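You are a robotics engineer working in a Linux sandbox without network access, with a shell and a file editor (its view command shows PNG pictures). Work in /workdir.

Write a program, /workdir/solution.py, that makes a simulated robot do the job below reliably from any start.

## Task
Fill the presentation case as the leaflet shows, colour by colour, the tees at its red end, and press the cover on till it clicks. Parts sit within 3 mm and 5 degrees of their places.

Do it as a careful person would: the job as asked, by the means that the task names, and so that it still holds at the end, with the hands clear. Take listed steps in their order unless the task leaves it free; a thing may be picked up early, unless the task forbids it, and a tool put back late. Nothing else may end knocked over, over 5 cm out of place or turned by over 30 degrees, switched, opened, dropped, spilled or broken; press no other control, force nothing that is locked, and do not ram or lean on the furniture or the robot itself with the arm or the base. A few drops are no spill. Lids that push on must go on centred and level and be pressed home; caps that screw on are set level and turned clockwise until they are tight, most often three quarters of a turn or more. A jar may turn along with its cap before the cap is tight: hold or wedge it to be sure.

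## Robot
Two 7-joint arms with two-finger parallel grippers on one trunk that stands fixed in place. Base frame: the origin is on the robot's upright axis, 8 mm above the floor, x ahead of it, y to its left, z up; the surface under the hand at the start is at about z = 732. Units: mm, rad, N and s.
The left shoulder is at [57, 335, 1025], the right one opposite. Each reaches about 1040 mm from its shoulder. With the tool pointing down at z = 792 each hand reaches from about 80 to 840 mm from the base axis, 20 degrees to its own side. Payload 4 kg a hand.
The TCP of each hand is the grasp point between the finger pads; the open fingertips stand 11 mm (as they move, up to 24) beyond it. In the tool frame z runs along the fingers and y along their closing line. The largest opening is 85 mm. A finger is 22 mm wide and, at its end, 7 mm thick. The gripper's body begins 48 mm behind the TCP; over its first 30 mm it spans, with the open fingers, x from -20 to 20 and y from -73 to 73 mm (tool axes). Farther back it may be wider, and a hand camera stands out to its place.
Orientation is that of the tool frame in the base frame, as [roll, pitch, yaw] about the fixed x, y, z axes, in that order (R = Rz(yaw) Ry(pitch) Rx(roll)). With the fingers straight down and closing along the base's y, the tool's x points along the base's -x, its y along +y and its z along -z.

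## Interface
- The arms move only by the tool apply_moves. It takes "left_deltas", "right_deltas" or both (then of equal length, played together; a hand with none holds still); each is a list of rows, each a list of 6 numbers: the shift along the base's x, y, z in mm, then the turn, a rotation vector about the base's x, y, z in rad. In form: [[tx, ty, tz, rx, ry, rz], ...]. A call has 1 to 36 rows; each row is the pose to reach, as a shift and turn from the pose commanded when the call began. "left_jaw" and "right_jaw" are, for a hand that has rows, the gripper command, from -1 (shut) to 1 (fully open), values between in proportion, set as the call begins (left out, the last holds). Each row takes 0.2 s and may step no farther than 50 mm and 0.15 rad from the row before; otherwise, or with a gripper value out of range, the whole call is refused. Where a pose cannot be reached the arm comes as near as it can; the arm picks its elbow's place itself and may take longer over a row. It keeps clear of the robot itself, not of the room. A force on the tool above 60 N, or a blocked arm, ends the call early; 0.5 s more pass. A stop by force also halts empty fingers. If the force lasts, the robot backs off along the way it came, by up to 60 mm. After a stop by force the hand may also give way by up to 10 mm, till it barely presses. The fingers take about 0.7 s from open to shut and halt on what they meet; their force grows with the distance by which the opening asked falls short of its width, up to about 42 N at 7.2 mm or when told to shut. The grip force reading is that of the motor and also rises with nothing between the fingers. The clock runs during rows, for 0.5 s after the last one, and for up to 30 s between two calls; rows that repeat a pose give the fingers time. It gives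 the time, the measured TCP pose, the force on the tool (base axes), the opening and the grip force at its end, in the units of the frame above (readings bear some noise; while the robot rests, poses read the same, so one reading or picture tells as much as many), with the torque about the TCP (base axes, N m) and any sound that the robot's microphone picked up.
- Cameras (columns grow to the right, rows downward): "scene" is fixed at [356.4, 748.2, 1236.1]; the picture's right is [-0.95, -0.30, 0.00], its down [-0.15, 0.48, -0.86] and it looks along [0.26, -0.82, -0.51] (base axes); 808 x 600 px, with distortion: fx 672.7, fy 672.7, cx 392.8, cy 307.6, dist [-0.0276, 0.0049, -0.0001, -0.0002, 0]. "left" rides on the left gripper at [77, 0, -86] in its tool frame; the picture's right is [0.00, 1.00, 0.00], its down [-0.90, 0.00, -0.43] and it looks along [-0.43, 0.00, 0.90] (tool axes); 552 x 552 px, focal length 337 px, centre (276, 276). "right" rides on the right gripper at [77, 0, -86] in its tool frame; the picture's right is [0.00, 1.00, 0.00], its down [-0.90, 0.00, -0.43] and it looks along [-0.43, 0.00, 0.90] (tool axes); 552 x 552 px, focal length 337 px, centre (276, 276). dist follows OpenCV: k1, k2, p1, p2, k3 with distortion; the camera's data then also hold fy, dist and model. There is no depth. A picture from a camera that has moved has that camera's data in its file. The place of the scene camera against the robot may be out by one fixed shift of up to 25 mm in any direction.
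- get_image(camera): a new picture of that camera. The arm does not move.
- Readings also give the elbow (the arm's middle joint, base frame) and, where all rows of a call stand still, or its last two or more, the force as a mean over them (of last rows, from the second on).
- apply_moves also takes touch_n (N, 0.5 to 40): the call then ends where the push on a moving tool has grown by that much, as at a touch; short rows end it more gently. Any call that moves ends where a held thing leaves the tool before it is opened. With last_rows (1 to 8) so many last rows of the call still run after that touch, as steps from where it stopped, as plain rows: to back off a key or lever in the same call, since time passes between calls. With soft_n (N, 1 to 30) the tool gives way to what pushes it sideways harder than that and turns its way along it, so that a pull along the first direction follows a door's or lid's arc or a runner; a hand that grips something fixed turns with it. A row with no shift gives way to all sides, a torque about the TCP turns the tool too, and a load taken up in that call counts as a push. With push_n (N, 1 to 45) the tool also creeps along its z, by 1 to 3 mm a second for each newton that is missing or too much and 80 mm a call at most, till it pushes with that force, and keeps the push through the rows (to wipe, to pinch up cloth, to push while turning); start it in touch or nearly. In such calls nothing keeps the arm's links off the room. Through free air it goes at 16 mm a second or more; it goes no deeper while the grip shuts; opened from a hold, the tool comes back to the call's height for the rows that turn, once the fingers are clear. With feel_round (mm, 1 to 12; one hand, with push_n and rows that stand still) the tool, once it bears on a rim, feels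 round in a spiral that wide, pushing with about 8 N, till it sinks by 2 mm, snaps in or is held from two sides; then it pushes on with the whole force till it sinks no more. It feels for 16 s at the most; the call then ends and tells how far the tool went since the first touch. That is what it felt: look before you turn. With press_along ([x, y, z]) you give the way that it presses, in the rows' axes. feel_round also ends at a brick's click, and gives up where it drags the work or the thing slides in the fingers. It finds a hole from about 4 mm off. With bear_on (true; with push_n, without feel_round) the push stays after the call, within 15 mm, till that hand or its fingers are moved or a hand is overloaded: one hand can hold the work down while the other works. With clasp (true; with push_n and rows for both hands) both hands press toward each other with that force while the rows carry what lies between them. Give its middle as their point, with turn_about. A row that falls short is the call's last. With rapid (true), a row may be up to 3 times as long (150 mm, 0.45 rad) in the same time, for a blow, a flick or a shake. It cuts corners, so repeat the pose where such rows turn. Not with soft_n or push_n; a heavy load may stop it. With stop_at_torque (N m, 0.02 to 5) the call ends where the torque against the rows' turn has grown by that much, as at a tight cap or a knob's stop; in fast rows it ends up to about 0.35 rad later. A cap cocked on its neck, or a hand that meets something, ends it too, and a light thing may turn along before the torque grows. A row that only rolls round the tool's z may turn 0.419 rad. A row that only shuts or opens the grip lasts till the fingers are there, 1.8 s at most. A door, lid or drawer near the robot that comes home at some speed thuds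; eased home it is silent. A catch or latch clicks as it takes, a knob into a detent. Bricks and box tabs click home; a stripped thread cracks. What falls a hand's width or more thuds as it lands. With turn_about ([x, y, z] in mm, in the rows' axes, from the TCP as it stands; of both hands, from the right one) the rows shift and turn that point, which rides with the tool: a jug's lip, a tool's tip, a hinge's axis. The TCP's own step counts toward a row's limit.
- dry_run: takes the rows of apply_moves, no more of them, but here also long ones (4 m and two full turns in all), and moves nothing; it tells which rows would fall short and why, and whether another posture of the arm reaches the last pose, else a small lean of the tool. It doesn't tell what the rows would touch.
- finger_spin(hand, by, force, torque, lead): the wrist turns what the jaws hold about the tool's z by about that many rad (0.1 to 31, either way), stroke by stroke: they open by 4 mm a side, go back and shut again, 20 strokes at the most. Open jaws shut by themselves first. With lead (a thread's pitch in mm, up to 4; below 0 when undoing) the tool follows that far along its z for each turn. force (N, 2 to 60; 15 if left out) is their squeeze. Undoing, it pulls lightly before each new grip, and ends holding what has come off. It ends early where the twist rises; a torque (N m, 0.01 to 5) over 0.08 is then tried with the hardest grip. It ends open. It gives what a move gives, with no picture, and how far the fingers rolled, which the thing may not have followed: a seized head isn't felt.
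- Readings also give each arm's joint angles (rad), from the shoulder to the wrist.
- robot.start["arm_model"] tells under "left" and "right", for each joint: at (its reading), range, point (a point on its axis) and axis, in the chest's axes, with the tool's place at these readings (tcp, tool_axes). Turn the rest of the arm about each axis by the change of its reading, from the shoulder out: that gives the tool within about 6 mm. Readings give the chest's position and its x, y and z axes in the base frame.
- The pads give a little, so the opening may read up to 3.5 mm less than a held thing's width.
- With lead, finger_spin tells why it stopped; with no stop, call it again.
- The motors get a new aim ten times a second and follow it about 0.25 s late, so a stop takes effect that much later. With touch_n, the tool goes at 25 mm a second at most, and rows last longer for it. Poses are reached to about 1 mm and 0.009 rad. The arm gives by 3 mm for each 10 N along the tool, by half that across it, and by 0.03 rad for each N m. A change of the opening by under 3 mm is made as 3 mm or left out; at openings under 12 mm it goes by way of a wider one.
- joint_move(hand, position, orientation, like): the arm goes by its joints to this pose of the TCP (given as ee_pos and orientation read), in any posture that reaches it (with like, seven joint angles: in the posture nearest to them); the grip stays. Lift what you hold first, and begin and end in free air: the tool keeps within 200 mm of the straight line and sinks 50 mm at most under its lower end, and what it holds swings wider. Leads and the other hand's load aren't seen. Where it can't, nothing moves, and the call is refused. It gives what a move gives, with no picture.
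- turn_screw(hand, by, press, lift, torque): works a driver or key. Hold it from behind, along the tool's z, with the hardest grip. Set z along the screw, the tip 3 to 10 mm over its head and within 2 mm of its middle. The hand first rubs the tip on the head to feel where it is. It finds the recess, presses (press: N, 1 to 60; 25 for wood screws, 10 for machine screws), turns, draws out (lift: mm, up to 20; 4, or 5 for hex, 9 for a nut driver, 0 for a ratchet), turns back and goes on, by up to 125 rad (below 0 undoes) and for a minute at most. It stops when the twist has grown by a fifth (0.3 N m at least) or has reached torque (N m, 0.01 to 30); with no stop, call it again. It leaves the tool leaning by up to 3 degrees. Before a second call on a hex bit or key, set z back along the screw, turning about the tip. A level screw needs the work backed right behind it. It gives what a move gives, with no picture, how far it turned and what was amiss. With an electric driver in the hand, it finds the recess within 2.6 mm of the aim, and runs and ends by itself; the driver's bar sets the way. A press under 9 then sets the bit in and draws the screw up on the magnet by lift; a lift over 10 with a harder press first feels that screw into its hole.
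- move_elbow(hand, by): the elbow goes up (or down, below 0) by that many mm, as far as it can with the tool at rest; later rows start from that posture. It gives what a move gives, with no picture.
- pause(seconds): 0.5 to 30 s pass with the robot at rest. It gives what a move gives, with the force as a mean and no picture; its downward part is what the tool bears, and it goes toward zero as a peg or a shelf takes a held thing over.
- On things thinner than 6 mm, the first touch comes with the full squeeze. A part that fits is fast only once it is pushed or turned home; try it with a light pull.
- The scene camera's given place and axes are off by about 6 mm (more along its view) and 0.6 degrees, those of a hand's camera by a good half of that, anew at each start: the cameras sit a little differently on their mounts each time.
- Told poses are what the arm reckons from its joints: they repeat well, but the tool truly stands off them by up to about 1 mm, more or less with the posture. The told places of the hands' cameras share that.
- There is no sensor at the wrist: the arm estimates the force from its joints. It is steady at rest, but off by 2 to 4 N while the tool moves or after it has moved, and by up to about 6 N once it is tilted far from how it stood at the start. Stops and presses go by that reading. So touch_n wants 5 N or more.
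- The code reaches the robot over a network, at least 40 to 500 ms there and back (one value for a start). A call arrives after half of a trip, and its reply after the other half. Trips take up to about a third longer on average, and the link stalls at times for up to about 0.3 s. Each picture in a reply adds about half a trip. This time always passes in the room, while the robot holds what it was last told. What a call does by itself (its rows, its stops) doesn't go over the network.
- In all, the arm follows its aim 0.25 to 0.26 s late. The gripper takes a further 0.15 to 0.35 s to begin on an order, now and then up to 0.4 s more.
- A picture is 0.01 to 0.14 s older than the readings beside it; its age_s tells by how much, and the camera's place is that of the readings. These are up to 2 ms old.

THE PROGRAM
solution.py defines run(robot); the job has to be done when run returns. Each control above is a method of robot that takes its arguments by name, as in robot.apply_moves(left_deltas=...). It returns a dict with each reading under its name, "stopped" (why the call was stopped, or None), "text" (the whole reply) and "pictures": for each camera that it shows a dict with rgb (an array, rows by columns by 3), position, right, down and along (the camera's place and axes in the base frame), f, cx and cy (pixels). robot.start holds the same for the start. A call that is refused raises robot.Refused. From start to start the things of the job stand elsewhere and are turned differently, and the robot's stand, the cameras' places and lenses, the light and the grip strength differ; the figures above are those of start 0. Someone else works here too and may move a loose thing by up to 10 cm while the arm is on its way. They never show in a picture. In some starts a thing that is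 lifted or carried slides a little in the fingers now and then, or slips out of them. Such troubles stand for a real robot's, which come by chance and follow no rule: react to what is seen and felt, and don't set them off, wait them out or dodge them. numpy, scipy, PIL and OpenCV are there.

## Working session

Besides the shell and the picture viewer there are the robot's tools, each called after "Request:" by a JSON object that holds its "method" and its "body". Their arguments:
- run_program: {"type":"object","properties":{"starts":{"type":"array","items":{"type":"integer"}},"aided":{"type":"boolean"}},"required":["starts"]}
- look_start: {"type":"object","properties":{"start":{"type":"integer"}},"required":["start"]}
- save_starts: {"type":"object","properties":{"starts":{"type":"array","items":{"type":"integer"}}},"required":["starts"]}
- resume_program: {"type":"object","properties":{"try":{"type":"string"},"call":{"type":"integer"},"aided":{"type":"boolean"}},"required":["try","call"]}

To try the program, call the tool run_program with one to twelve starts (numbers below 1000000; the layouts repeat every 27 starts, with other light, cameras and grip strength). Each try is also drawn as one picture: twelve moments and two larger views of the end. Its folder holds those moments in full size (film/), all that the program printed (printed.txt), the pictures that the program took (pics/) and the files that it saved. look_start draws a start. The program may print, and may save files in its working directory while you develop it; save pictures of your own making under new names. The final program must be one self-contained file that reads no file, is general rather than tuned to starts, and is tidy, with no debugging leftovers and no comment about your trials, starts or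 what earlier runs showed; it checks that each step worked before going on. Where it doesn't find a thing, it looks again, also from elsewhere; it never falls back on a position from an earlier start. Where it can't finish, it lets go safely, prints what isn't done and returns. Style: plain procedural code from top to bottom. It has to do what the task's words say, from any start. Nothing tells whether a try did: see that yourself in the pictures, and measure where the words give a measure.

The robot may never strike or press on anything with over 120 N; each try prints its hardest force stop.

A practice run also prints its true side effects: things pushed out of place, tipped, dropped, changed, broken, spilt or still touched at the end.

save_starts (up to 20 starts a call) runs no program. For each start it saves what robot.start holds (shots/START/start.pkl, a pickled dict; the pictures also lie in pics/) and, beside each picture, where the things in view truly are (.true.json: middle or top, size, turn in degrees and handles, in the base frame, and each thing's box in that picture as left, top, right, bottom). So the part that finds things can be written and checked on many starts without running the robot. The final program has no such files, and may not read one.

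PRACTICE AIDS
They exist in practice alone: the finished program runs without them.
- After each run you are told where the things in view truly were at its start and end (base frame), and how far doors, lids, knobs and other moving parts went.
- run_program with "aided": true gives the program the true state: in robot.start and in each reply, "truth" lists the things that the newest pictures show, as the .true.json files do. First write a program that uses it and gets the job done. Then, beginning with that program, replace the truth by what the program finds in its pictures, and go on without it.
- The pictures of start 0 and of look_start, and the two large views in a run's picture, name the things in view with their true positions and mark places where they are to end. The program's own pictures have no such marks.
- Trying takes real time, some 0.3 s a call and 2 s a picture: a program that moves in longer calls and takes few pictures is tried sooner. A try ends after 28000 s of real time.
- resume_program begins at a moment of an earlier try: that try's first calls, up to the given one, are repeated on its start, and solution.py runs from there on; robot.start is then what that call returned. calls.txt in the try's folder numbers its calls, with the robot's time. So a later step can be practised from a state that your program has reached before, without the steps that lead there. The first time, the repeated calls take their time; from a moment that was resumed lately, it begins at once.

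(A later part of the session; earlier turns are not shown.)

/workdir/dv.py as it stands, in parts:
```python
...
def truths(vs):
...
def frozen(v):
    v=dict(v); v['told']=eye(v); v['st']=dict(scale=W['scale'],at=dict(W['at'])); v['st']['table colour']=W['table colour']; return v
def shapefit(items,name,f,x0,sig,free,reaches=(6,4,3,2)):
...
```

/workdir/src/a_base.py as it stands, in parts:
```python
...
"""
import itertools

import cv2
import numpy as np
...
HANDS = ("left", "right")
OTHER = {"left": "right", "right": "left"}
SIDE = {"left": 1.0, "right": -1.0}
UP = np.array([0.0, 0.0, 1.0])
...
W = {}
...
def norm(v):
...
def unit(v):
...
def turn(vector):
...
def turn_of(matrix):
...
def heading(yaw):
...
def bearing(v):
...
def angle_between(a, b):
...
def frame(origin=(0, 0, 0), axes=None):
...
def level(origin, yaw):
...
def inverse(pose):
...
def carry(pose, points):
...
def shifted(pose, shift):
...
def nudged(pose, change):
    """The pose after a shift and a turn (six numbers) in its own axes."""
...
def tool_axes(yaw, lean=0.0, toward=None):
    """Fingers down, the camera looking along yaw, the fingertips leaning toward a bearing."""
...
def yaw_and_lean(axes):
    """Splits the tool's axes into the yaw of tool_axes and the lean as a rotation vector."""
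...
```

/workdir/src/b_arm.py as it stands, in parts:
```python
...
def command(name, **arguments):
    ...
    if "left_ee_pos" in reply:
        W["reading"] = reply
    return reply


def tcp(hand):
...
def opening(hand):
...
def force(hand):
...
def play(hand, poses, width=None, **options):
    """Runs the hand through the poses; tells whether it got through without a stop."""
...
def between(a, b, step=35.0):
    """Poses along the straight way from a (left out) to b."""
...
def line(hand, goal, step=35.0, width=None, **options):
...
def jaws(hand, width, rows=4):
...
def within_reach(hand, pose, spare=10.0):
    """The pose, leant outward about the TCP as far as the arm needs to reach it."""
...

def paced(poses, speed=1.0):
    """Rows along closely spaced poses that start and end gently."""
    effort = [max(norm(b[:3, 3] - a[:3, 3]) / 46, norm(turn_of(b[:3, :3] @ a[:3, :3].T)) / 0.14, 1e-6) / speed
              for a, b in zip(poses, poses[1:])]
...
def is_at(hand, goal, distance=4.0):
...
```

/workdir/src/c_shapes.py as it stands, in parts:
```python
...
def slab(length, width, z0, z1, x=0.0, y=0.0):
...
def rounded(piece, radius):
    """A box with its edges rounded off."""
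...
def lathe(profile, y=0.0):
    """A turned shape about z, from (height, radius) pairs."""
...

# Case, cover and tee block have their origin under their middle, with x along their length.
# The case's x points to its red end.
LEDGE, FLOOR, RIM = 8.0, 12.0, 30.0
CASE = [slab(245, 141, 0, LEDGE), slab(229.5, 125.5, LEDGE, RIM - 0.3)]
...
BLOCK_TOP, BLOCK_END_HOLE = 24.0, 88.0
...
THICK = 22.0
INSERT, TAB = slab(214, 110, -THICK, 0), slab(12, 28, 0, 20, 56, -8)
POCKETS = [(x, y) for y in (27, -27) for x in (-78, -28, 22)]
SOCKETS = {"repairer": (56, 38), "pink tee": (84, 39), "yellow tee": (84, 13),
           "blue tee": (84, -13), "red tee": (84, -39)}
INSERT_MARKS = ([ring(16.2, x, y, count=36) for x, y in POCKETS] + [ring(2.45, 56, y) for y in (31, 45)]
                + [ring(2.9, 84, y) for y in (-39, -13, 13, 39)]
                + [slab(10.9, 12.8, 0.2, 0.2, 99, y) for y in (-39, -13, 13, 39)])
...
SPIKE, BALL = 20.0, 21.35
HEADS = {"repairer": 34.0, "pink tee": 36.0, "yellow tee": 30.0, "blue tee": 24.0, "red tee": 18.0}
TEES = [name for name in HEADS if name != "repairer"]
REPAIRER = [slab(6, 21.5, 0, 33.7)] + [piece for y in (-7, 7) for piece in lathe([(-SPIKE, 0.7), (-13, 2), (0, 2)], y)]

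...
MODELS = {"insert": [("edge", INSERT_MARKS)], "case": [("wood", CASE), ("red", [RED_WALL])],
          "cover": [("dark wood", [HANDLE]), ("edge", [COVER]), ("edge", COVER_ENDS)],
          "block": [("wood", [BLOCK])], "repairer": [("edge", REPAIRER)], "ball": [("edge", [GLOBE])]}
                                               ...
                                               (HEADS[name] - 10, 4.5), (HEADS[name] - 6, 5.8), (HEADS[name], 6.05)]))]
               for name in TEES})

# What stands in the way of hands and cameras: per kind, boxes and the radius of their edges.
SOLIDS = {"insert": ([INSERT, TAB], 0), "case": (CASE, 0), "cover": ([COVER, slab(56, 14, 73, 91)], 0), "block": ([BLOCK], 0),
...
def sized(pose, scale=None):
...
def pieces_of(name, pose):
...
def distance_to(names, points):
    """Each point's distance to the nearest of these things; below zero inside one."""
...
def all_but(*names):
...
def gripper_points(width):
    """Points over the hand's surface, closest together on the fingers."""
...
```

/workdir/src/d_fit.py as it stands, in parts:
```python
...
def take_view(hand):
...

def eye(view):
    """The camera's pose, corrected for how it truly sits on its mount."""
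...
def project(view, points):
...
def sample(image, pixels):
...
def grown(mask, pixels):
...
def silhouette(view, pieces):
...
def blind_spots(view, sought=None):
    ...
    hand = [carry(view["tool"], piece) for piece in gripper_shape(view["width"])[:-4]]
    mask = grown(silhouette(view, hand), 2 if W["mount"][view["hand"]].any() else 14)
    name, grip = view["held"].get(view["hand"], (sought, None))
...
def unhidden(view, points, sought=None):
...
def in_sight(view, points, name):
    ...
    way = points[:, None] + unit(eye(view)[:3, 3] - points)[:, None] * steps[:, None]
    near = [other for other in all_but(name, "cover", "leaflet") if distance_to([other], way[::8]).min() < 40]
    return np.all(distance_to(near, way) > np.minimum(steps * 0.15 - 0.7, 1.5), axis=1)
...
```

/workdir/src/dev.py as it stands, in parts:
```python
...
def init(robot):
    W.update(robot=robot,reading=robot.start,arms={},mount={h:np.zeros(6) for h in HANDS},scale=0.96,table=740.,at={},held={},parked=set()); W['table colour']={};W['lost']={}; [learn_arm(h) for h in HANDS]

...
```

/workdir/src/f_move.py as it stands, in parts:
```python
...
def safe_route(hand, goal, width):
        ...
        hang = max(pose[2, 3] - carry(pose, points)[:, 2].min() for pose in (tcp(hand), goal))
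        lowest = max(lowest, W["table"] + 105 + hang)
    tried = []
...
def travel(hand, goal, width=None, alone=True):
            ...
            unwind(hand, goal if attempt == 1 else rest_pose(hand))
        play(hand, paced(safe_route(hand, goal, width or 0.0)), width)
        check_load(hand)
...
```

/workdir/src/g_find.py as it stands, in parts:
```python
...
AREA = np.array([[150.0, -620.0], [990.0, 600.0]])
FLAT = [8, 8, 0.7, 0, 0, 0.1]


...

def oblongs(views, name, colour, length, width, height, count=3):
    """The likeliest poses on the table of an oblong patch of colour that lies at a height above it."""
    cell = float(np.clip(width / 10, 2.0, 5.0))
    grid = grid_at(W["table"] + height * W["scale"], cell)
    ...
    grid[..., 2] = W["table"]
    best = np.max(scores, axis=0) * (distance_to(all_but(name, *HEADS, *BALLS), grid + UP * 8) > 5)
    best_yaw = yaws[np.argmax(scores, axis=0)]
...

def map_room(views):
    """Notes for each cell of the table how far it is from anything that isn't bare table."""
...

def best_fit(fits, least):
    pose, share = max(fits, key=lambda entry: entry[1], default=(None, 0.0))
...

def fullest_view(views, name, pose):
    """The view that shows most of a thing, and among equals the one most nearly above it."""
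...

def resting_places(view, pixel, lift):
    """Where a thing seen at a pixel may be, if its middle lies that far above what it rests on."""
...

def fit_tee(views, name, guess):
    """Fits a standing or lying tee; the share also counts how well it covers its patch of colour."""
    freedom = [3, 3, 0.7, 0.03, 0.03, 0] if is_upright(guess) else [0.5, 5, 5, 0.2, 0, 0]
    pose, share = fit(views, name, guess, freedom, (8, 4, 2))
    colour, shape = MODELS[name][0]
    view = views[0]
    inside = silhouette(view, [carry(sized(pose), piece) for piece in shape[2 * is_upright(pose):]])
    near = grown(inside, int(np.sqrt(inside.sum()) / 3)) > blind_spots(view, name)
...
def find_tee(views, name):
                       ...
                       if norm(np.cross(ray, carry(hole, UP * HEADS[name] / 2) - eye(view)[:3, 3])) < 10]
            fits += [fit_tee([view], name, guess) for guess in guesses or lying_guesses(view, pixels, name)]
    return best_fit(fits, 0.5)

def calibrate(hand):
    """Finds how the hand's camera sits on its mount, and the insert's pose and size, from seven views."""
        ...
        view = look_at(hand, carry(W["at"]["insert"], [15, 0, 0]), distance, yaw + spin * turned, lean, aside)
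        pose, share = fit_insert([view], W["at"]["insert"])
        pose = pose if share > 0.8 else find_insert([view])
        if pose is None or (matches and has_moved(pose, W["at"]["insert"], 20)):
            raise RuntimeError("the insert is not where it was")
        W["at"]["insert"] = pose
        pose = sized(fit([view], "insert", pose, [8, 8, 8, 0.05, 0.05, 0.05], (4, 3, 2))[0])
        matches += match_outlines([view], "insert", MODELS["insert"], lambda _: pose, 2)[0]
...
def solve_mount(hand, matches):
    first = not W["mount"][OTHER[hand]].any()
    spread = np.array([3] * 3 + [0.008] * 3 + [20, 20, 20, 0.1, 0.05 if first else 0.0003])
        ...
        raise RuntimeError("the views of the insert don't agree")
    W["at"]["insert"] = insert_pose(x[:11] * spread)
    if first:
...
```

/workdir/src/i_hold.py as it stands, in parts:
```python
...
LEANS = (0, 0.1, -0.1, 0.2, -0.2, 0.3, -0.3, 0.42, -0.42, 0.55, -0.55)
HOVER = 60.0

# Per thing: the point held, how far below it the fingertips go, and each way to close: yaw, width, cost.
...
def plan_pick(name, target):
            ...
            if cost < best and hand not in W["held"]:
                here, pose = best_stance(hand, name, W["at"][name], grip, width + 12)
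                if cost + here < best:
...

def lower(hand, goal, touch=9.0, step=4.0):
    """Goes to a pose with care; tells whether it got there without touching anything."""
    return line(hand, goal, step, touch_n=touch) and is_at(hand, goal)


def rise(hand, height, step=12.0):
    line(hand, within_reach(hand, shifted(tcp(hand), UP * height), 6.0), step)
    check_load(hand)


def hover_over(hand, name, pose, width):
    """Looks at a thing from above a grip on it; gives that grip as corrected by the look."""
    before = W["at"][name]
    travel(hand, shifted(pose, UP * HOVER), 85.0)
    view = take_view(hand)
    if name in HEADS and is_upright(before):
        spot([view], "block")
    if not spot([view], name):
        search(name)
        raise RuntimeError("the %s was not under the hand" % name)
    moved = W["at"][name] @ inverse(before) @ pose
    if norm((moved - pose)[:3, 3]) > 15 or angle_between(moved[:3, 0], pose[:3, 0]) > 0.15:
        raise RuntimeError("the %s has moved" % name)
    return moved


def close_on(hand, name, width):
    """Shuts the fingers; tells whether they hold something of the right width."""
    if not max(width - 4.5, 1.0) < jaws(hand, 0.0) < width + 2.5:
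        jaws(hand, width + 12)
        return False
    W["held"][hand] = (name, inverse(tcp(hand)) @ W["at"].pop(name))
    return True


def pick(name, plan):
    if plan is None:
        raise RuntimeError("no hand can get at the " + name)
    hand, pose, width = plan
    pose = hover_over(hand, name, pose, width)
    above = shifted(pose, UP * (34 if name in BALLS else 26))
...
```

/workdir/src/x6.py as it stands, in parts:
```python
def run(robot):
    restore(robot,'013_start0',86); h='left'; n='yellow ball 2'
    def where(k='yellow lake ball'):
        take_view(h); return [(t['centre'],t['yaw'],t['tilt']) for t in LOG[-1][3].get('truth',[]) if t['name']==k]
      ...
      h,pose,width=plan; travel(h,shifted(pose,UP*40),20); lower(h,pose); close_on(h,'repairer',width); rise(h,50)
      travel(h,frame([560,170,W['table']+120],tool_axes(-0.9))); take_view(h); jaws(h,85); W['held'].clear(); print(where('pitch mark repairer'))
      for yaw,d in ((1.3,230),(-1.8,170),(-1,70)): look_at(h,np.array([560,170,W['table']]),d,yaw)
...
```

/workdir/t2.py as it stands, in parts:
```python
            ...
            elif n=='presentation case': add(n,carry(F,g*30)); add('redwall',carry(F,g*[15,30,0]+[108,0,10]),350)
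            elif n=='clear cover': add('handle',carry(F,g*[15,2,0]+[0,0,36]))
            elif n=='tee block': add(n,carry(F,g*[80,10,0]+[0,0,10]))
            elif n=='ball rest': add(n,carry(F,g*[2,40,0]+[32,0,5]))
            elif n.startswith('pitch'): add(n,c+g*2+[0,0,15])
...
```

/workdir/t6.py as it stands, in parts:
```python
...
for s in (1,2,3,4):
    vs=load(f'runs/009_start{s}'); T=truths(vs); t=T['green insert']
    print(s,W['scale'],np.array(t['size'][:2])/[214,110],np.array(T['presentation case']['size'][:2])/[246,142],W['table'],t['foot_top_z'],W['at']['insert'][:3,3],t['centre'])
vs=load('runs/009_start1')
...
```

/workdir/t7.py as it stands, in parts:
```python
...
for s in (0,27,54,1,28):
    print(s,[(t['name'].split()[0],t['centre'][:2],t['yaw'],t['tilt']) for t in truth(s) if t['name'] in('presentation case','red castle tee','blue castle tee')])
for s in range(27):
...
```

View /workdir/tmp/a.png

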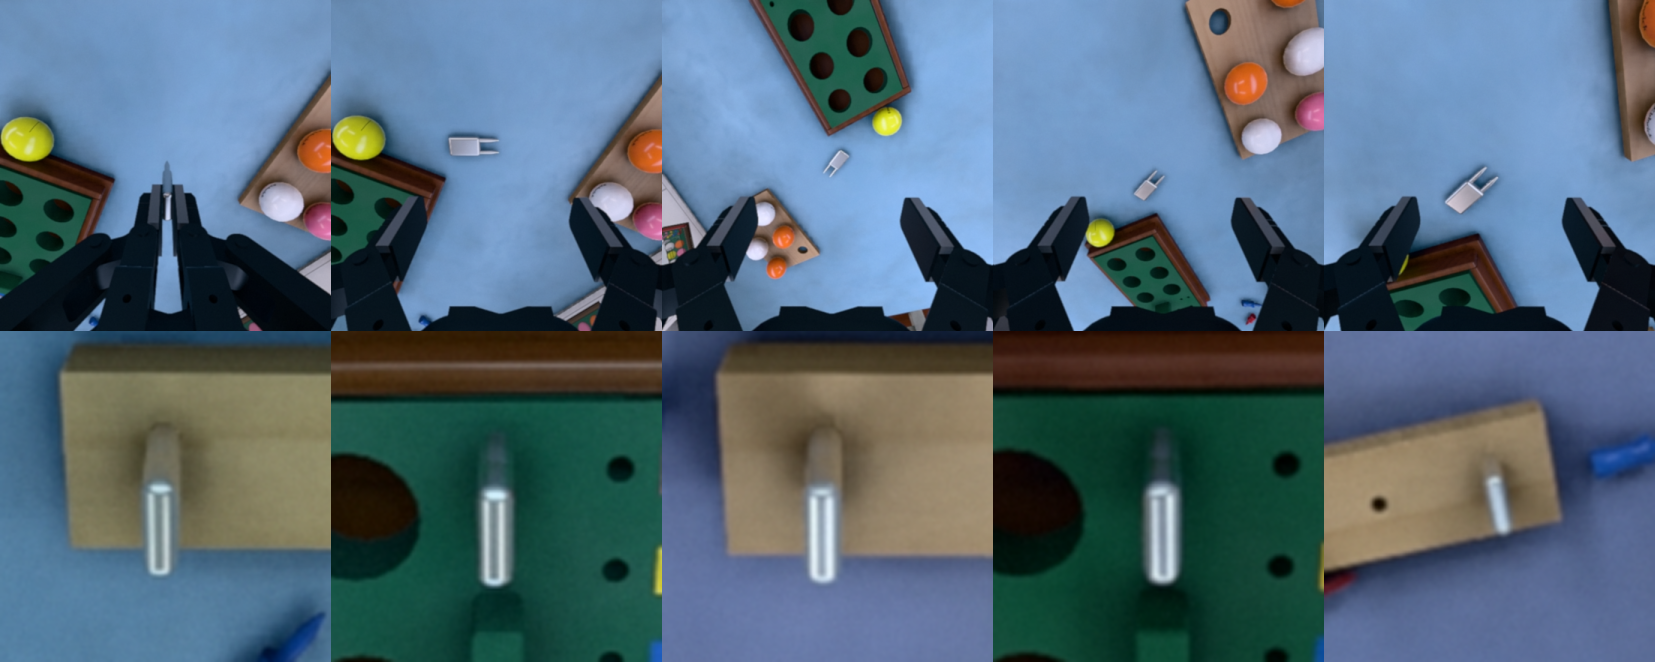

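```bash
cd /workdir && python3 - <<'EOF'
p='/workdir/src/c_shapes.py'; s=open(p).read()
s=s.replace('REPAIRER = [slab(6, 21.5, 0, 33.7)] + [piece for y in (-7, 7) for piece in lathe([(-SPIKE, 0.7), (-13, 2), (0, 2)], y)]',
'''REPAIRER = ([rounded(slab(7, 22, 0, 34), 2)]
            + [piece for y in (-7, 7) for piece in lathe([(-SPIKE, 0.7), (-13, 2), (0, 2)], y)])''')
s=s.replace('''# What stands in the way''','''BULKS = {"insert": [("green", [INSERT, TAB])], **{name: MODELS[name][:1] for name in ("case", "cover", "block")}}

# What stands in the way''').replace('for name in TEES})\n\nBULKS','for name in TEES})\nBULKS')
open(p,'w').write(s)

p='/workdir/src/f_move.py'; s=open(p).read()
s=s.replace('W["table"] + 105 + hang','W["table"] + (85 if hand in W["held"] else 105) + hang')
s=s.replace('paced(safe_route(hand, goal, width or 0.0)), width)','paced(safe_route(hand, goal, width or 0.0), 26 if hand in W["held"] else 46), width)')
open(p,'w').write(s)
p='/workdir/src/b_arm.py'; s=open(p).read()
s=s.replace('def paced(poses, speed=1.0):','def paced(poses, longest):').replace('/ 46, norm(turn_of(b[:3, :3] @ a[:3, :3].T)) / 0.14, 1e-6) / speed','/ longest, norm(turn_of(b[:3, :3] @ a[:3, :3].T)) / 0.14, 1e-6)')
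open(p,'w').write(s)

p='/workdir/src/g_find.py'; s=open(p).read()
s=s.replace('FLAT = [8, 8, 0.7, 0, 0, 0.1]\n','''
# How the large things show from above: colour, length, width and height of the patch.
OBLONGS = {"insert": ("green", 214, 110, 22), "case": ("wood", 245, 141, 15), "cover": ("wood", 56, 16, 85),
           "block": ("wood", 225, 48, 18), "rest": ("wood", 193, 115, 12), "leaflet": ("white", 410, 40, 0)}
''')
s=s.replace('''def oblongs(views, name, colour, length, width, height, count=3):
    """The likeliest poses on the table of an oblong patch of colour that lies at a height above it."""
''','''def oblongs(views, name, count):
    """The likeliest poses on the table of a large thing, by its patch of colour."""
    colour, length, width, height = OBLONGS[name]
''')
s=s.replace('''    best = np.max(scores, axis=0) * (distance_to(all_but(name, *HEADS, *BALLS), grid + UP * 8) > 5)''','''    taken = all_but(name, *HEADS, *BALLS, "rest", "leaflet") if name in ("block", "rest") else []
    best = np.max(scores, axis=0) * (distance_to(taken, grid + UP * 8) > 5)''')
a=s.index('def map_room'); b=s.index('def best_fit')
s=s[:a]+'''def map_table(views):
    """Notes for each cell of the table how far it is from the table's edge."""
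    bare = grown(plan_view(views, "table", grid_at(W["table"], 5.0)) > 0, -2)
    borders = cv2.findContours(bare, cv2.RETR_EXTERNAL, cv2.CHAIN_APPROX_SIMPLE)[0]
    top = cv2.fillConvexPoly(np.zeros_like(bare), cv2.convexHull(max(borders, key=cv2.contourArea)), 1)
    W["to edge"] = 5.0 * cv2.distanceTransform(np.pad(top, 1), cv2.DIST_L2, 5)[1:-1, 1:-1]


def free_spots(near, room):
    """A few spots of bare table with that much room around them, those near a point first."""
    grid = grid_at(W["table"], 5.0)
    free = np.minimum(W["to edge"] - 20, distance_to(W["at"], grid + UP * 5))
    merit = np.minimum(free, room) - 0.15 * np.linalg.norm(grid[..., :2] - near, axis=2)
    spots = []
    for _ in range(6):
        spots.append(grid[np.unravel_index(np.argmax(merit), merit.shape)])
        merit[np.linalg.norm(grid - spots[-1], axis=2) < 70] = -np.inf
    return spots


'''+s[b:]
a=s.index('def fullest_view'); b=s.index('def resting_places')
s=s[:a]+'''def shown(view, name, pose):
    """The share of a thing that a view would show."""
    corners = np.concatenate(pieces_of(name, pose))
    points = ((corners[:, None] + corners[None]) / 2).reshape(-1, 3)
    return np.mean(unhidden(view, points) & in_sight(view, points, name))


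def fullest_view(views, name, pose):
    """The view that shows most of a thing, and among equals the one most nearly above it."""
    return max(views, key=lambda view: shown(view, name, pose) + 0.5 * unit(eye(view)[:3, 3] - pose[:3, 3])[2])


def fit_large(view, name, guess):
    """Fits the insert, case, cover or block, first by its bulk and then by its finer outlines."""
    flat, loose = level(guess[:3, 3], bearing(guess[:3, 0])), 12.0
    if is_calibrated(view["hand"]) or name != "insert":
        heights = W["table"] + (np.array([0, FLOOR]) + THICK * (name == "insert")) * W["scale"]
        flat[2, 3], loose = heights[np.argmin(np.abs(heights - guess[2, 3]))], 0.7 if is_calibrated(view["hand"]) else 3.0
    rough = fit([view], name, flat, [15, 15, loose, 0, 0, 0.2], (18, 9, 4), BULKS[name])[0]
    fits = [fit([view], name, start, [6, 6, loose, 0, 0, 0.1], (8, 5, 3, 2)) for start in (flat, rough)]
    if name in ("insert", "cover") and max(share for _, share in fits) < LEAST_SHARE[name]:
        askew = [10, 10, 15, 0.15, 0.15, 0.15]
        for start in (guess, fit([view], name, rough, askew, (18, 9, 4), BULKS[name])[0]):
            pose, share = fit([view], name, start, askew, (14, 9, 5, 3, 2))
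            fits.append((pose, share - 0.08))
    pose, share = max(fits, key=lambda entry: entry[1])
    return pose, share * looks_right(view, name, pose)


def looks_right(view, name, pose):
    """Checks the colours that tell a thing's ends apart, or tell it from other things, as far as they show."""
    def colours(points, image):
        points = carry(sized(pose), points)
        return sample(image, project(view, points))[unhidden(view, points) & in_sight(view, points, name)]

    if name == "case":
        red, plain = (colours(np.linspace([x, -55, RIM], [x, 55, RIM], 20), view["rgb"]) for x in (111.5, -111.5))
        return min(len(red), len(plain)) < 3 or np.median(unit(red)[:, 1]) < np.median(unit(plain)[:, 1])
    if name == "insert":
        green = colours(np.mean(INSERT_MARKS[-4:], axis=1), colour_mask(view, "green"))
        return 3 * green.sum() <= len(green)
    corner = np.array([24, 4, 90.8] if name == "cover" else [105, 17, BLOCK_TOP])
    wood = colours(np.linspace(corner, corner * [-1, -1, 1], 20), colour_mask(view, "wood"))
    return 2 * wood.sum() > len(wood)


def find_large(views, name):
    fits = []
    for place in oblongs(views, name, 5 if name == "cover" else 2):
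        guesses = [place, half_turned(place)] if name in ("insert", "case") else [place]
        if name == "insert":
            guesses = [shifted(guess, UP * rise * W["scale"]) for guess in guesses for rise in (THICK, THICK + FLOOR)]
        view = fullest_view(views, name, guesses[-1])
        if shown(view, name, guesses[-1]) > 0.4:
            fits += [fit_large(view, name, guess) for guess in guesses]
        if best_fit(fits, LEAST_SHARE[name] + 0.15) is not None:
            break
    return best_fit(fits, LEAST_SHARE[name])


'''+s[b:]
s=s.replace('''OBLONGS = {''','''OBLONGS = {''').replace('''"leaflet": ("white", 410, 40, 0)}
''','''"leaflet": ("white", 410, 40, 0)}
LEAST_SHARE = {"insert": 0.72, "case": 0.6, "cover": 0.55, "block": 0.6}
''')
s=s.replace('''freedom = [3, 3, 0.7, 0.03, 0.03, 0] if is_upright(guess) else [0.5, 5, 5, 0.2, 0, 0]
    pose, share = fit(views, name, guess, freedom, (8, 4, 2))
    colour, shape = MODELS[name][0]
    view = views[0]
''','''freedom = [3, 3, 0, 0.01, 0.01, 0] if is_upright(guess) else [0, 5, 5, 0.2, 0, 0]
    pose, share = fit([view], name, guess, freedom, (8, 4, 2))
    colour, shape = MODELS[name][0]
''').replace('def fit_tee(views,','def fit_tee(view,').replace('fit_tee([view],','fit_tee(view,')
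s=s.replace('''def calibrate(hand):''','''def fit_repairer(view, guess):
    """Fits the lying repairer. Standing, its sides mirror what is around it, so only its bright top is checked."""
    if not is_upright(guess):
        return fit([view], "repairer", guess, [0, 5, 5, 0.2, 0, 0], (8, 4, 2))
    top = silhouette(view, [carry(sized(guess), slab(6, 20, 34, 34))]) > blind_spots(view)
    bright = colour_mask(view, "white")
    return guess, 3 * bright[top].sum() / (top.sum() + 5)


def find_repairer(views):
    holes = block_holes()[::4] + [seat("repairer")] * ("insert" in W["at"])
    fits = [fit_repairer(fullest_view(views, "repairer", hole), hole) for hole in holes
            if distance_to([name for name in TEES if name in W["at"]], hole[:3, 3]) > 5]
    if best_fit(fits, 0.65) is None:
        fits = [fit_repairer(view, guess) for view in views
                for pixels in patches(view, colour_mask(view, "white"), 250, 1500)
                for guess in lying_guesses(view, pixels, "repairer")
                if distance_to([name for name in BALLS + ["leaflet"] if name in W["at"]], guess[:3, 3]) > 3]
    return best_fit(fits, 0.65)


def calibrate(hand):''')
s=s.replace('fit_insert([view], W["at"]["insert"])','fit_large(view, "insert", W["at"]["insert"])').replace('find_insert([view])','find_large([view], "insert")')
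s=s.replace('''        W["at"]["insert"] = pose
        pose = sized''','''        move_to("insert", level(pose[:3, 3], bearing(pose[:3, 0])))
        pose = sized''').replace('''    W["at"]["insert"] = insert_pose(x[:11] * spread)''','''    move_to("insert", insert_pose(x[:11] * spread))''')
s=s.replace('first = not W["mount"][OTHER[hand]].any()','first = not is_calibrated(OTHER[hand])')
open(p,'w').write(s)
p='/workdir/src/d_fit.py'; s=open(p).read()
s=s.replace('''def eye(view):''','''def is_calibrated(hand):
    return W["mount"][hand].any()


def eye(view):''').replace('2 if W["mount"][view["hand"]].any() else 14','2 if is_calibrated(view["hand"]) else 14')
s=s.replace('all_but(name, "cover", "leaflet")','all_but(name, "cover", "leaflet", "rest")')
open(p,'w').write(s)
EOF
cat > src/h_track.py <<'EOF'


# ------------------------------------------------------------------ keeping track

# The balls' colours, pocket by pocket, and the leaflet's order of work.
BALLS = ["%s ball %d" % (colour, number + 1)
         for number, colour in enumerate(("white", "yellow", "white", "orange", "pink", "orange"))]
ORDER = ["insert", "repairer"] + [BALLS[k] for k in (1, 0, 2, 4, 3, 5)] + TEES + ["cover"]
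THINGS = ["insert", "case", "cover", "block", "rest", "leaflet"] + BALLS + TEES + ["repairer"]


def seat(name):
    """Where a part belongs."""
    if name in ("insert", "cover"):
        return shifted(W["at"]["case"], UP * (FLOOR + THICK * (name == "insert")) * W["scale"])
    place = (*POCKETS[BALLS.index(name)], 13.9) if name in BALLS else (*SOCKETS[name], 0.0)
    return W["at"]["insert"] @ frame(np.array(place) * W["scale"])


def is_seated(name):
    if name not in W["at"] or "case" not in W["at"] or "insert" not in W["at"]:
        return False
    gap = inverse(seat(name)) @ W["at"][name]
    return norm(gap[:3, 3]) < 3.0 and (name in BALLS or gap[2, 2] > 0.996) and (name != "insert" or gap[0, 0] > 0.99)


def holder(name):
    return next((hand for hand, load in W["held"].items() if load[0] == name), None)


def move_to(name, pose):
    """Notes a thing's new pose; what stands in the block or the insert, and the case around that, go with it."""
    before = W["at"].get(name)
    if before is not None and name in ("insert", "block"):
        for other in all_but(name):
            if is_upright(W["at"][other]) and distance_to([name], W["at"][other][:3, 3]) < 17:
                W["at"][other] = pose @ inverse(before) @ W["at"][other]
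    W["at"][name] = pose


def refit(view, name, guess):
    """A thing's pose if the view shows it near the guess, else None."""
    if name in LEAST_SHARE:
        return best_fit([fit_large(view, name, guess)], LEAST_SHARE[name])
    if name in TEES:
        return best_fit([fit_tee(view, name, guess)], 0.5)
    if name in BALLS:
        pose, share = fit([view], name, guess, [5, 5, 0, 0, 0, 0], (10, 5, 2))
        share = fit([view], name, pose, [1, 1, 1, 0, 0, 0], (2,))[1]
        return pose if share > 0.6 and ball_colour(view, pose[:3, 3]) == name.split()[0] else None
    return best_fit([fit_repairer(view, guess)], 0.65) if name == "repairer" else None


def find(views, name):
    if name in LEAST_SHARE:
        return find_large(views, name)
    if name in TEES:
        return find_tee(views, name)
    if name in BALLS:
        colour = name.split()[0]
        twins = [other for other in all_but(name) if other.startswith(colour + " ball")]
        return next((pose for seen, pose in find_balls(views)
                     if seen == colour and distance_to(twins, pose[:3, 3]) > 5), None)
    if name == "repairer":
        return find_repairer(views)
    to_origin = [0, -20, 0, 0, 0, np.pi / 2] if name == "leaflet" else np.zeros(6)
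    return next((nudged(place, to_origin) for place in oblongs(views, name, 1)), None)


def spot(views, name):
    """Updates a thing's pose from the views; tells whether they show it."""
    before = W["at"].get(name)
    pose = None if before is None else refit(fullest_view(views, name, before), name, before)
    pose = find(views, name) if pose is None else pose
    if pose is not None:
        move_to(name, pose)
    return pose is not None


def refresh(views, names):
    """Updates the poses of those things that should be well in view."""
    for name in (name for name in THINGS if name in names and name in W["at"]):
        in_view = max(shown(view, name, W["at"][name]) for view in views) > (0.95 if name == "rest" else 0.45)
        if in_view and name != "leaflet" and (name == "insert" or not (name in ORDER and is_seated(name))):
            spot(views, name)


def nearest_hand(point):
    """The hand whose shoulder is nearest to a point, an empty one if possible."""
    return min(HANDS, key=lambda hand: norm(point - W["arms"][hand]["shoulder"]) + 1000 * (hand in W["held"]))


def look_around(name, point):
    """Looks for a thing near a point, from two opposite sides so that nothing hides it."""
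    hand = next(iter(W["held"]), nearest_hand(point))
    for yaw, distance in ((1.3, 230), (-1.8, 170)):
        view = look_at(hand, point - 60 * heading(yaw * SIDE[hand]), distance, yaw * SIDE[hand])
        refresh([view], all_but(name))
        if spot([view], name):
            return True
    return False


def search(name):
    """Looks for a thing where it was last, and then all over the table from more and more places."""
    places = [W["lost"].pop(name)] if name in W["lost"] else []
    places += [W["at"][other][:3, 3] for other in [name] + ["block"] * (name in HEADS) if other in W["at"]]
    if any(look_around(name, place) for place in places):
        return
    for spots in (((400, 230), (690, 230)), ((540, 40), (740, 380))):
        views = [view for hand in HANDS for view in survey(hand, spots)]
        refresh(views, all_but(name))
        if spot(views, name):
            return
    raise RuntimeError("the %s is nowhere to be seen" % name)


def inspect(name, distance):
    """Takes a close look at a thing, searching for it if it has gone."""
    for _ in range(2):
        if name in W["at"]:
            point = W["at"][name][:3, 3]
            view = look_at(nearest_hand(point + [0, 150 * (("right" in W["parked"]) - ("left" in W["parked"])), 0]),
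                           point, distance)
            if spot([view], name):
                return view
        search(name)
    raise RuntimeError("no clear view of the " + name)
EOF
python3 - <<'EOF'
p='/workdir/src/i_hold.py'; s=open(p).read()
a=s.index('def lower(')
s=s[:a]+'''def lower(hand, goal, touch=9.0, step=4.0):
    """Goes to a pose with care; tells whether it got there without touching anything."""
    arrived = line(hand, goal, step, touch_n=touch) and is_at(hand, goal)
    check_load(hand)
    return arrived


def rise(hand, height, step=12.0):
    line(hand, within_reach(hand, shifted(tcp(hand), UP * height), 6.0), step)
    check_load(hand)


def hover_over(hand, name, pose, width):
    """Looks at a thing from above a grip on it; gives that grip as corrected by the look."""
    before = W["at"][name]
    travel(hand, shifted(pose, UP * HOVER), 85.0)
    view = take_view(hand)
    refresh([view], [other for other in all_but(name) if distance_to([other], before[:3, 3]) < 70])
    if not spot([view], name):
        search(name)
        raise RuntimeError("the %s was not seen under the hand" % name)
    moved = W["at"][name] @ inverse(before) @ pose
    if norm((moved - pose)[:3, 3]) > 15 or angle_between(moved[:3, 0], pose[:3, 0]) > 0.15:
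        refresh([view], all_but(name))
        raise RuntimeError("the %s is not where it was" % name)
    if clearance(moved, gripper_points(width + SPARE), name) < 0:
        raise RuntimeError("no room for the fingers at the " + name)
    return moved


def close_on(hand, name, width, pose):
    """Shuts the fingers on a thing at a pose; tells whether they hold something of the right width."""
    if not max(width - 5, 1.0) < jaws(hand, 0.0) < width + 3:
        jaws(hand, width + SPARE)
        return False
    W["held"][hand] = (name, inverse(tcp(hand)) @ pose)
    W["at"].pop(name, None)
    return True


def pick(name, plan):
    if plan is None:
        look_around(name, W["at"][name][:3, 3])
        raise RuntimeError("no hand can get at the " + name)
    hand, pose, width = plan
    if not is_calibrated(hand):
        calibrate(hand)
        return None
    pose = hover_over(hand, name, pose, width)
    above = shifted(pose, UP * (34 if name in BALLS else 26))
    play(hand, between(tcp(hand), above, 12) + [above] * 2, width + SPARE)
    if is_upright(W["at"][name]):
        lower(hand, pose)
    else:
        lower(hand, shifted(pose, -UP * 5), 6.0, 2.0)
    gap = (inverse(pose) @ tcp(hand))[:3, 3]
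    note("at grip", hand, gap, "lean", round(norm(yaw_and_lean(pose[:3, :3])[1]), 2))
    if not (is_at(hand, pose, 3.0) and close_on(hand, name, width, shifted(W["at"][name], pose[:3, 1] * gap[1]))):
        rise(hand, 40)
        look_around(name, W["at"][name][:3, 3])
        raise RuntimeError("the fingers missed the " + name)
    rise(hand, 26, 5)
    return hand


def see_load(view):
    """Corrects how the held thing lies in the fingers; it may have slid along the pads."""
    hand = view["hand"]
    name, grip = W["held"][hand]
    if name == "repairer":
        return
    in_pads = np.abs(grip[1, :3]) < 0.7
    slide = np.r_[np.where(in_pads, 5.0, 0.7), np.zeros(3)]
    twist = np.r_[np.zeros(3), np.where(in_pads, 0.01, 0.06)] * (name not in BALLS)
    if name in BALLS:
        grip = frame(grip[:3, 3])
        slide = np.array([5, 0.7, 3, 0, 0, 0])
    rough = fit([view], name, grip, slide, (24, 12, 5), BULKS.get(name), held=True)[0]
    pose, share = max((fit([view], name, start, slide + twist, (8, 5, 3, 2), held=True) for start in (grip, rough)),
                      key=lambda entry: entry[1])
    note("load", round(share, 2), (pose - grip)[:3, 3], turn_of(pose[:3, :3] @ grip[:3, :3].T) * 1e3)
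    if share > 0.5:
        W["held"][hand] = view["held"][hand] = (name, pose)


def tool_for(hand, pose):
    return pose @ inverse(W["held"][hand][1])


def load_pose(hand):
    return tcp(hand) @ W["held"][hand][1]


def let_go(hand, spare):
    pose = load_pose(hand)
    name, _ = W["held"].pop(hand)
    W["at"][name] = frame(pose[:3, 3]) if name in BALLS else pose
    jaws(hand, opening(hand) + spare)
    rise(hand, HOVER, 9)


def set_down(hand):
    """Puts the held thing on a free spot of the table, turned as suits the arm."""
    name = W["held"][hand][0]
    load = load_points(hand)
    points = np.r_[gripper_points(opening(hand) + SPARE), load]
    options = []
    for rank, place in enumerate(free_spots([520, 150 * SIDE[hand]], 140 if name in LEAST_SHARE else 80)):
        for spin in np.arange(-6, 6) * np.pi / 6:
            axes = turn(UP * spin) @ tcp(hand)[:3, :3]
            pose = frame(place - np.r_[(axes @ load.mean(axis=0))[:2], (points @ axes[2]).min()], axes)
            options.append((0.3 * rank + 0.05 * abs(spin), pose))
    pose = easiest(hand, options, points, (), HOVER)[1]
    if pose is None:
        raise RuntimeError("no room to put down the " + name)
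    travel(hand, shifted(pose, UP * 30))
    lower(hand, shifted(pose, -UP * 10), 6.0, 2.5)
    let_go(hand, SPARE)


# ------------------------------------------------------------------ tees and repairer on their side

def pinches(name, anyhow):
    """Ways to pinch a lying thing: where along it, the bearing of the tool against it, width and sideways offset.

    The first leaves the head free for the other hand; the others only serve to get it out of a corner.
    """
    head = HEADS[name]
    thick = 12 if name in TEES else 22
    if not anyhow:
        return [(-14, 0, 5, 0) if name in TEES else (-1, 0, thick, 0)]
    across = [(head * share, askew, thick, 0) for share in (0.5, 0.8, 1.1) for askew in (0, 0.25, -0.25)]
    endwise = [((head - SPIKE) / 2, np.pi / 2 + askew, head + SPIKE, aside)
               for askew, asides in ((0, (0, 4, -4, 8, -8)), (0.25, (0, 5, -5)), (-0.25, (0, 5, -5))) for aside in asides]
    return across + endwise


def plan_lying(name, anyhow):
    """The hand, tool pose and width for taking a lying thing with the fingertips on its support, or None."""
    pose, scale = W["at"][name], W["scale"]
    best, plan = np.inf, None
    for along, askew, width, aside in pinches(name, anyhow):
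        points = gripper_points(width * scale + SPARE)
        options = []
        for flip, lean, roll in itertools.product((0, np.pi), LEANS, (0, 0.08, -0.08, 0.16, -0.16) if width < 6 else (0,)):
            yaw = bearing(pose[:3, 2]) + askew + flip
            axes = turn(heading(yaw) * roll) @ tool_axes(yaw, lean)
            middle = carry(pose, UP * (along * scale - 8 * abs(lean) * (not anyhow))) + heading(yaw) * aside
            lowest = (points @ axes[2]).min() + (5.6 if name in TEES else 3.1) * scale
            cost = 2 * abs(lean) + 6 * abs(roll) + abs(aside) / 8 + 2 * abs(np.sin(2 * askew)) + width / 100
            options.append((cost, frame(middle - axes[:, 2] * lowest / axes[2, 2], axes)))
        for hand in HANDS:
            cost, tool = easiest(hand, [option for option in options if option[0] < best], points, [name], HOVER)
            if cost < best:
                best, plan = cost, (hand, tool, width * scale)
    return plan


def plan_handover(giver, name):
    """The pose in which the giver offers the thing, and the other hand's grip (in the thing's frame) and width."""
    taker = OTHER[giver]
    rated = [(cost + best_stance(taker, name, seat(name), grip, width + 6)[0], grip, width)
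             for cost, grip, width in grips(name)]
    cost, grip, width = min(rated, key=lambda entry: entry[0])
    if cost == np.inf:
        return None
    points = gripper_points(40.0)[::3]
    best, plan = np.inf, None
    for (rank, place), height, aside, tilt in itertools.product(
            enumerate(free_spots([500, 0], 110)), (75, 105, 140), (0, 0.4, -0.4), (0.785, 0.6, 0.97)):
        cost = 0.15 * rank + height / 150 + abs(aside) / 2 + abs(tilt - 0.785)
        offered = level(place + UP * height, SIDE[taker] * np.pi / 2 + aside) @ frame(axes=turn([0, tilt, 0]))
        if cost < best:
            cost += pose_cost(giver, tool_for(giver, offered), points, (), 0.0)
        for spin in (0, np.pi) * bool(cost < best):
            hold = level((0, 0, 0), spin) @ grip
            camera_inside = (offered @ hold)[2, 0] > 0.3
            total = cost + 0.3 * camera_inside + max(pose_cost(taker, offered @ hold @ frame(-UP * back), points, (), 0.0)
                                                     for back in (0, 90))
            if total < best:
                best, plan = total, (offered, hold, width)
    return plan


def hand_over(giver, name):
    """Passes a thing that is held at its pointed end to the other hand, which takes it by the head."""
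    taker = OTHER[giver]
    plan = plan_handover(giver, name)
    if plan is None:
        set_down(giver)
        raise RuntimeError("no way to pass the %s to the %s hand" % (name, taker))
    offered, hold, width = plan
    travel(giver, tool_for(giver, offered))
    travel(taker, load_pose(giver) @ hold @ frame(-UP * 90), 45.0, alone=False)
    line(taker, load_pose(giver) @ hold @ frame(-UP * 35), 15)
    check_load(giver)
    seen = load_pose(giver)
    if name in TEES:
        colour, shape = MODELS[name][0]
        pose, share = fit([take_view(taker)], name, seen, [2, 1, 2, 0.01, 0.1, 0], (14, 7, 4, 2), [(colour, shape[2:])])
        note("handover", offered[:3, 3], round(share, 2), (inverse(seen) @ pose)[:3, 3], turn_of((inverse(seen) @ pose)[:3, :3]))
        seen = pose if share > 0.5 else seen
    line(taker, seen @ hold @ frame(-UP * 20), 6, width + SPARE)
    if lower(taker, seen @ hold, 8.0, 3.0) and close_on(taker, name, width, seen):
        del W["held"][giver]
        jaws(giver, opening(giver) + 17)
    for hand in (giver, taker) if taker in W["held"] else (taker,):
        line(hand, tcp(hand) @ frame(-UP * (30 if hand in W["held"] else 80)), 12)
        check_load(hand)


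def fetch(name):
    """Takes one step toward holding a part by its top; gives the hand once it does."""
    hand = holder(name)
    if hand and (name not in HEADS or W["held"][hand][1][2, 2] < -0.7):
        return hand
    if hand:
        hand_over(hand, name)
    elif name not in W["at"]:
        search(name)
    elif is_upright(W["at"][name]):
        pick(name, plan_pick(name, seat(name)))
    elif plan_lying(name, False):
        pick(name, plan_lying(name, False))
    else:
        set_down(pick(name, plan_lying(name, True)))
    return None


# ------------------------------------------------------------------ putting the parts in

def see_seat(view, name):
    """Updates what a held part is to go into; tells whether the view shows it."""
    if name != "cover":
        return spot([view], "case" if name == "insert" else "insert")
    pose, share = fit([view], "case", W["at"]["case"], [2, 2, 0.5, 0, 0, 0.01], (6, 4, 2), [("edge", CASE)])
    note("through cover", round(share, 2), (pose - W["at"]["case"])[:3, 3])
    if share > 0.6:
        W["at"]["case"] = pose
    return share > 0.6


def bring(hand, name, height):
    """Holds a part over its seat and looks at both; gives the seat as turned to suit the arm."""
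    before = seat(name)
    grip = inverse(W["held"][hand][1])
    if name in BALLS:
        grip = frame(axes=tool_axes(0.0)) @ frame(-W["held"][hand][1][:3, 3])
    tool = best_stance(hand, name, before, grip, opening(hand) + 6)[1]
    if tool is None:
        set_down(hand)
        raise RuntimeError("the %s hand can't get the %s to its place" % (hand, name))
    target = tool @ W["held"][hand][1]
    travel(hand, shifted(tool, UP * height))
    view = take_view(hand)
    see_load(view)
    if not see_seat(view, name):
        if name in LEAST_SHARE:
            search("case" if name == "insert" else "insert")
        else:
            search("insert")
        raise RuntimeError("the place for the %s was not seen under the hand" % name)
    note("seat moved", (seat(name) - before)[:3, 3])
    if has_moved(seat(name), before, 12):
        raise RuntimeError("the case is not where it was")
    return seat(name) @ inverse(before) @ target


def ease_in(hand, target, corner, side):
    """Enters a close fit with one corner first, slides that corner home and then comes level.

    corner is given in the part's frame; side is 1 to enter within the case's rim and -1 to go round it.
    """
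    outward = np.r_[np.sign(corner[:2]), 0.0]
    rim = W["at"]["case"][2, 3] + RIM * W["scale"] - carry(target, corner)[2]

    def posed(out, height, tilt):
        tipped = turn(np.array([-0.06 * outward[1], 0.035 * outward[0], 0.0]) * tilt)
        return tool_for(hand, target @ frame(corner + outward * side * out + UP * (rim + height), tipped) @ frame(-corner))

    for pose, touch, step in ((posed(-3, 8, 1), 9, 5), (posed(-3, -3.5, 1), 8, 2), (posed(1.6, -3.5, 1), 14, 2),
                              (posed(1.2, -5, 0), 12, 2), (posed(0, -8, 0), 12, 2)):
        if not lower(hand, pose, touch, step):
            note("ease", force(hand), (tcp(hand) - pose)[:3, 3])
            return False
    return sink(hand, target) < 5


def sink(hand, target):
    """Lowers the held part until it rests; gives how far above the target it then is."""
    lower(hand, shifted(tool_for(hand, target), -UP * 9), 8, 2)
    note("left above", (load_pose(hand) - target)[:3, 3], force(hand))
    return (load_pose(hand) - target)[2, 3]


def place_insert(hand):
    target = bring(hand, "insert", HOVER + 15)
    return ease_in(hand, target, np.array([107, -55, -THICK]) * W["scale"], 1)


def place_ball(hand, name):
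    target = bring(hand, name, HOVER)
    tool = shifted(tcp(hand), (target - load_pose(hand))[:3, 3])
    line(hand, shifted(tool, UP * 32), 12)
    check_load(hand)
    lower(hand, shifted(tool, UP * 0.7))
    return is_at(hand, tool, 6.0)


def place_pin(hand, name):
    """Sets a tee or the repairer in its holes; if it stands on the insert instead, tries a little along the pads."""
    target = bring(hand, name, HOVER - 10)
    along = unit(np.cross(tcp(hand)[:3, 1], UP))
    for offset in (0, 0, 2.5, -2.5, 5, -5):
        aim = shifted(target, along * offset)
        line(hand, shifted(tool_for(hand, aim), UP * (SPIKE + 9)), 10)
        check_load(hand)
        if sink(hand, aim) < 8:
            return True
        rise(hand, 8, 4)
        see_load(take_view(hand))
    return False


def place_cover(hand):
    target = bring(hand, "cover", HOVER + 15)
    W["heard"].clear()
    if not ease_in(hand, target, np.array([116, 64, 0]) * W["scale"], -1):
        return False
    lower(hand, shifted(tcp(hand), -UP * 20), 38, 1.2)
    if "snap" not in W["heard"]:
        deepest = shifted(tcp(hand), -UP * 16)
        play(hand, between(tcp(hand), deepest, 1.5) + [deepest] * 3 + between(deepest, tcp(hand), 4))
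    note("pressed", (load_pose(hand) - target)[:3, 3], W["heard"])
    return "snap" in W["heard"]


def place(hand, name):
    """Puts the held part in its seat, lets go and looks at how it sits."""
    if name in ("insert", "cover"):
        home = place_insert(hand) if name == "insert" else place_cover(hand)
    else:
        home = place_ball(hand, name) if name in BALLS else place_pin(hand, name)
    if not home:
        rise(hand, 40, 5)
        raise RuntimeError("the %s didn't go home" % name)
    let_go(hand, 10.0 if name in LEAST_SHARE else 6.0)
    W["at"][name] = seat(name)
    jaws(hand, 85.0)
    check_seated(take_view(hand), [name])


def check_seated(view, names):
    """Forgets the pose of each part that the view doesn't show in its seat, so that it is looked for afresh."""
    if "cover" not in names:
        spot([view], "insert")
    if "insert" in names:
        spot([view], "case")
    for name in names:
        pose = refit(view, name, W["at"][name])
        note("seated", name, None if pose is None else (inverse(seat(name)) @ pose)[:3, 3])
        W["at"][name] = pose
        if pose is None or not is_seated(name):
            W["lost"][name] = seat(name)[:3, 3]
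            del W["at"][name]


def put_in(name):
    note("=====", name, W["reading"]["t"])
    troubles = 0
    for _ in range(30):
        if is_seated(name) or troubles > 7:
            break
        try:
            hand = fetch(name)
            if hand:
                place(hand, name)
        except RuntimeError as trouble:
            print("Trying again:", trouble)
            troubles += 1
    if not is_seated(name):
        raise RuntimeError("the %s could not be put in its place" % name)


def calibrate_with_retries(hand):
    for _ in range(4):
        try:
            if not is_calibrated(hand):
                calibrate(hand)
            return
        except RuntimeError as trouble:
            print("Trying again:", trouble)
            search("insert")
    raise RuntimeError("the %s camera could not be calibrated" % hand)


def get_bearings():
    """Surveys the table, calibrates one camera on the insert and notes where everything is."""
    views = []
    for hand in HANDS[::-1]:
        views += survey(hand)
        learn_table_colour(views[-2:])
    if not spot(views, "insert"):
        search("insert")
    spot(views, "cover")
    calibrate_with_retries(nearest_hand(W["at"]["insert"][:3, 3] + [0, 100, 0]))
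    map_table(views)
    for name in THINGS[1:]:
        if not spot(views, name):
            note("not seen", name)
    inspect("case", 190)


def fill_case():
    get_bearings()
    put_in("insert")
    for hand in HANDS:
        calibrate_with_retries(hand)
    for _ in range(3):
        for name in ORDER[1:-1]:
            put_in(name)
        check_seated(inspect("insert", 130), ORDER[:-1])
        if all(map(is_seated, ORDER[:-1])):
            return put_in("cover")
    raise RuntimeError("the parts don't stay in their places")
'''
s=s.replace('HOVER = 60.0\n','HOVER = 60.0  # how far above a grip the hand stops to look\nSPARE = 11.0  # how much wider than a thing the fingers open to take it\n').replace('grip, width + 12)','grip, width + SPARE)')
open(p,'w').write(s)
p='/workdir/src/b_arm.py'; s=open(p).read()
s=s.replace('''        W["reading"] = reply
''','''        W["reading"] = reply
    for sounds in re.findall("heard: (.*)", reply["text"]):
        W["heard"].update(re.findall("[a-z]+", sounds))
''')
open(p,'w').write(s)
p='/workdir/src/a_base.py'; s=open(p).read()
s=s.replace('import itertools\n','import itertools\nimport re\n')
open(p,'w').write(s)
p='/workdir/src/dev.py'; s=open(p).read()
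s=s.replace("W['lost']={};","W['lost']={};W['heard']=set();")
s+='''
def note(*a): print('  %d'%W.get('ncall',0),*a)
'''
open(p,'w').write(s)
EOF
cat > src/x5.py <<'EOF'
def run(robot):
    init(robot)
    try:
        fill_case()
        print('DONE')
    except RuntimeError as e: print('GAVE UP',e)
    finally: dump_all()
EOF
sh b.sh x5; cat > t8.py <<'EOF'
from dv import *
import sys
NM={'case':'presentation case','cover':'clear cover','block':'tee block','insert':'green insert','rest':'ball rest','repairer':'pitch mark repairer'}
for d in sys.argv[1:]:
    vs=load(d); T=truths(vs[:5]); W['table colour']={}; learn_table_colour(vs[:2]); learn_table_colour(vs[2:4]); W['at']={}; W['held']={}
    m=W['mount']['left']; W['mount']={h:np.zeros(6) for h in HANDS}; W['table']=740; W['scale']=.96; vs=vs[:4]; t=time.time()
    o=[spot(vs,'insert'),spot(vs,'cover')]; W['mount']['left']=m
    W['table']=T['green insert']['foot_top_z'][0]; W['scale']=T['presentation case']['size'][0]/246
    map_table(vs)
    for n in THINGS:
        if not spot(vs,n): o.append((n,None)); continue
        P=W['at'][n]; c=carry(sized(P),[0,0,(HEADS[n]-20)/2 if n in HEADS else 0])
        tt=min((x for x in T.values() if x['name']==n.split()[0]+' lake ball'),key=lambda x:norm(c-x['centre'])) if n in BALLS else T.get(NM.get(n,n.replace('tee','castle tee')))
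        if n=='leaflet': o.append(('leaf',P[:2,3].round().tolist(),round(np.degrees(bearing(P[:3,0]))))); continue
        if tt is None: continue
        e=norm((c-tt['centre'])[:2]); a=(np.degrees(bearing(P[:3,0]))-tt['yaw']+90)%(360 if n in('case','insert') else 180)-90 if n in NM else 0 if is_upright(P) else (np.degrees(bearing(P[:3,2]))-tt['yaw']+90+180)%360-180
        if e>9 or abs(a)>5: o.append((n,round(e),round(a)))
    print(d,o,round(time.time()-t,1),free_spots([500,0],110)[0][:2])
EOF
python3 t8.py runs/009* runs/010* runs/013*
```

```text
runs/009_start1 [True, True, ('leaf', [842.0, -26.0], -5)] 9.1 [590.  50.]
runs/009_start2 [True, True, ('cover', 9, 0), ('leaf', [846.0, 127.0], -10)] 10.6 [355. -90.]
runs/009_start3 [True, True, ('leaf', [842.0, 10.0], 5), ('blue tee', 9, 0)] 8.5 [365.  75.]
runs/009_start4 [True, True, ('leaf', [870.0, -96.0], 0)] 10.5 [370.  25.]
runs/010_start9 [True, True, ('leaf', [858.0, 182.0], -5), ('blue tee', None)] 8.7 [390.  30.]
runs/013_start0 [True, True, ('leaf', [838.0, 124.0], 0), ('blue tee', None)] 9.3 [670.  50.]
runs/013_start4 [True, True, ('leaf', [870.0, -96.0], 0)] 10.1 [370.  25.]
```

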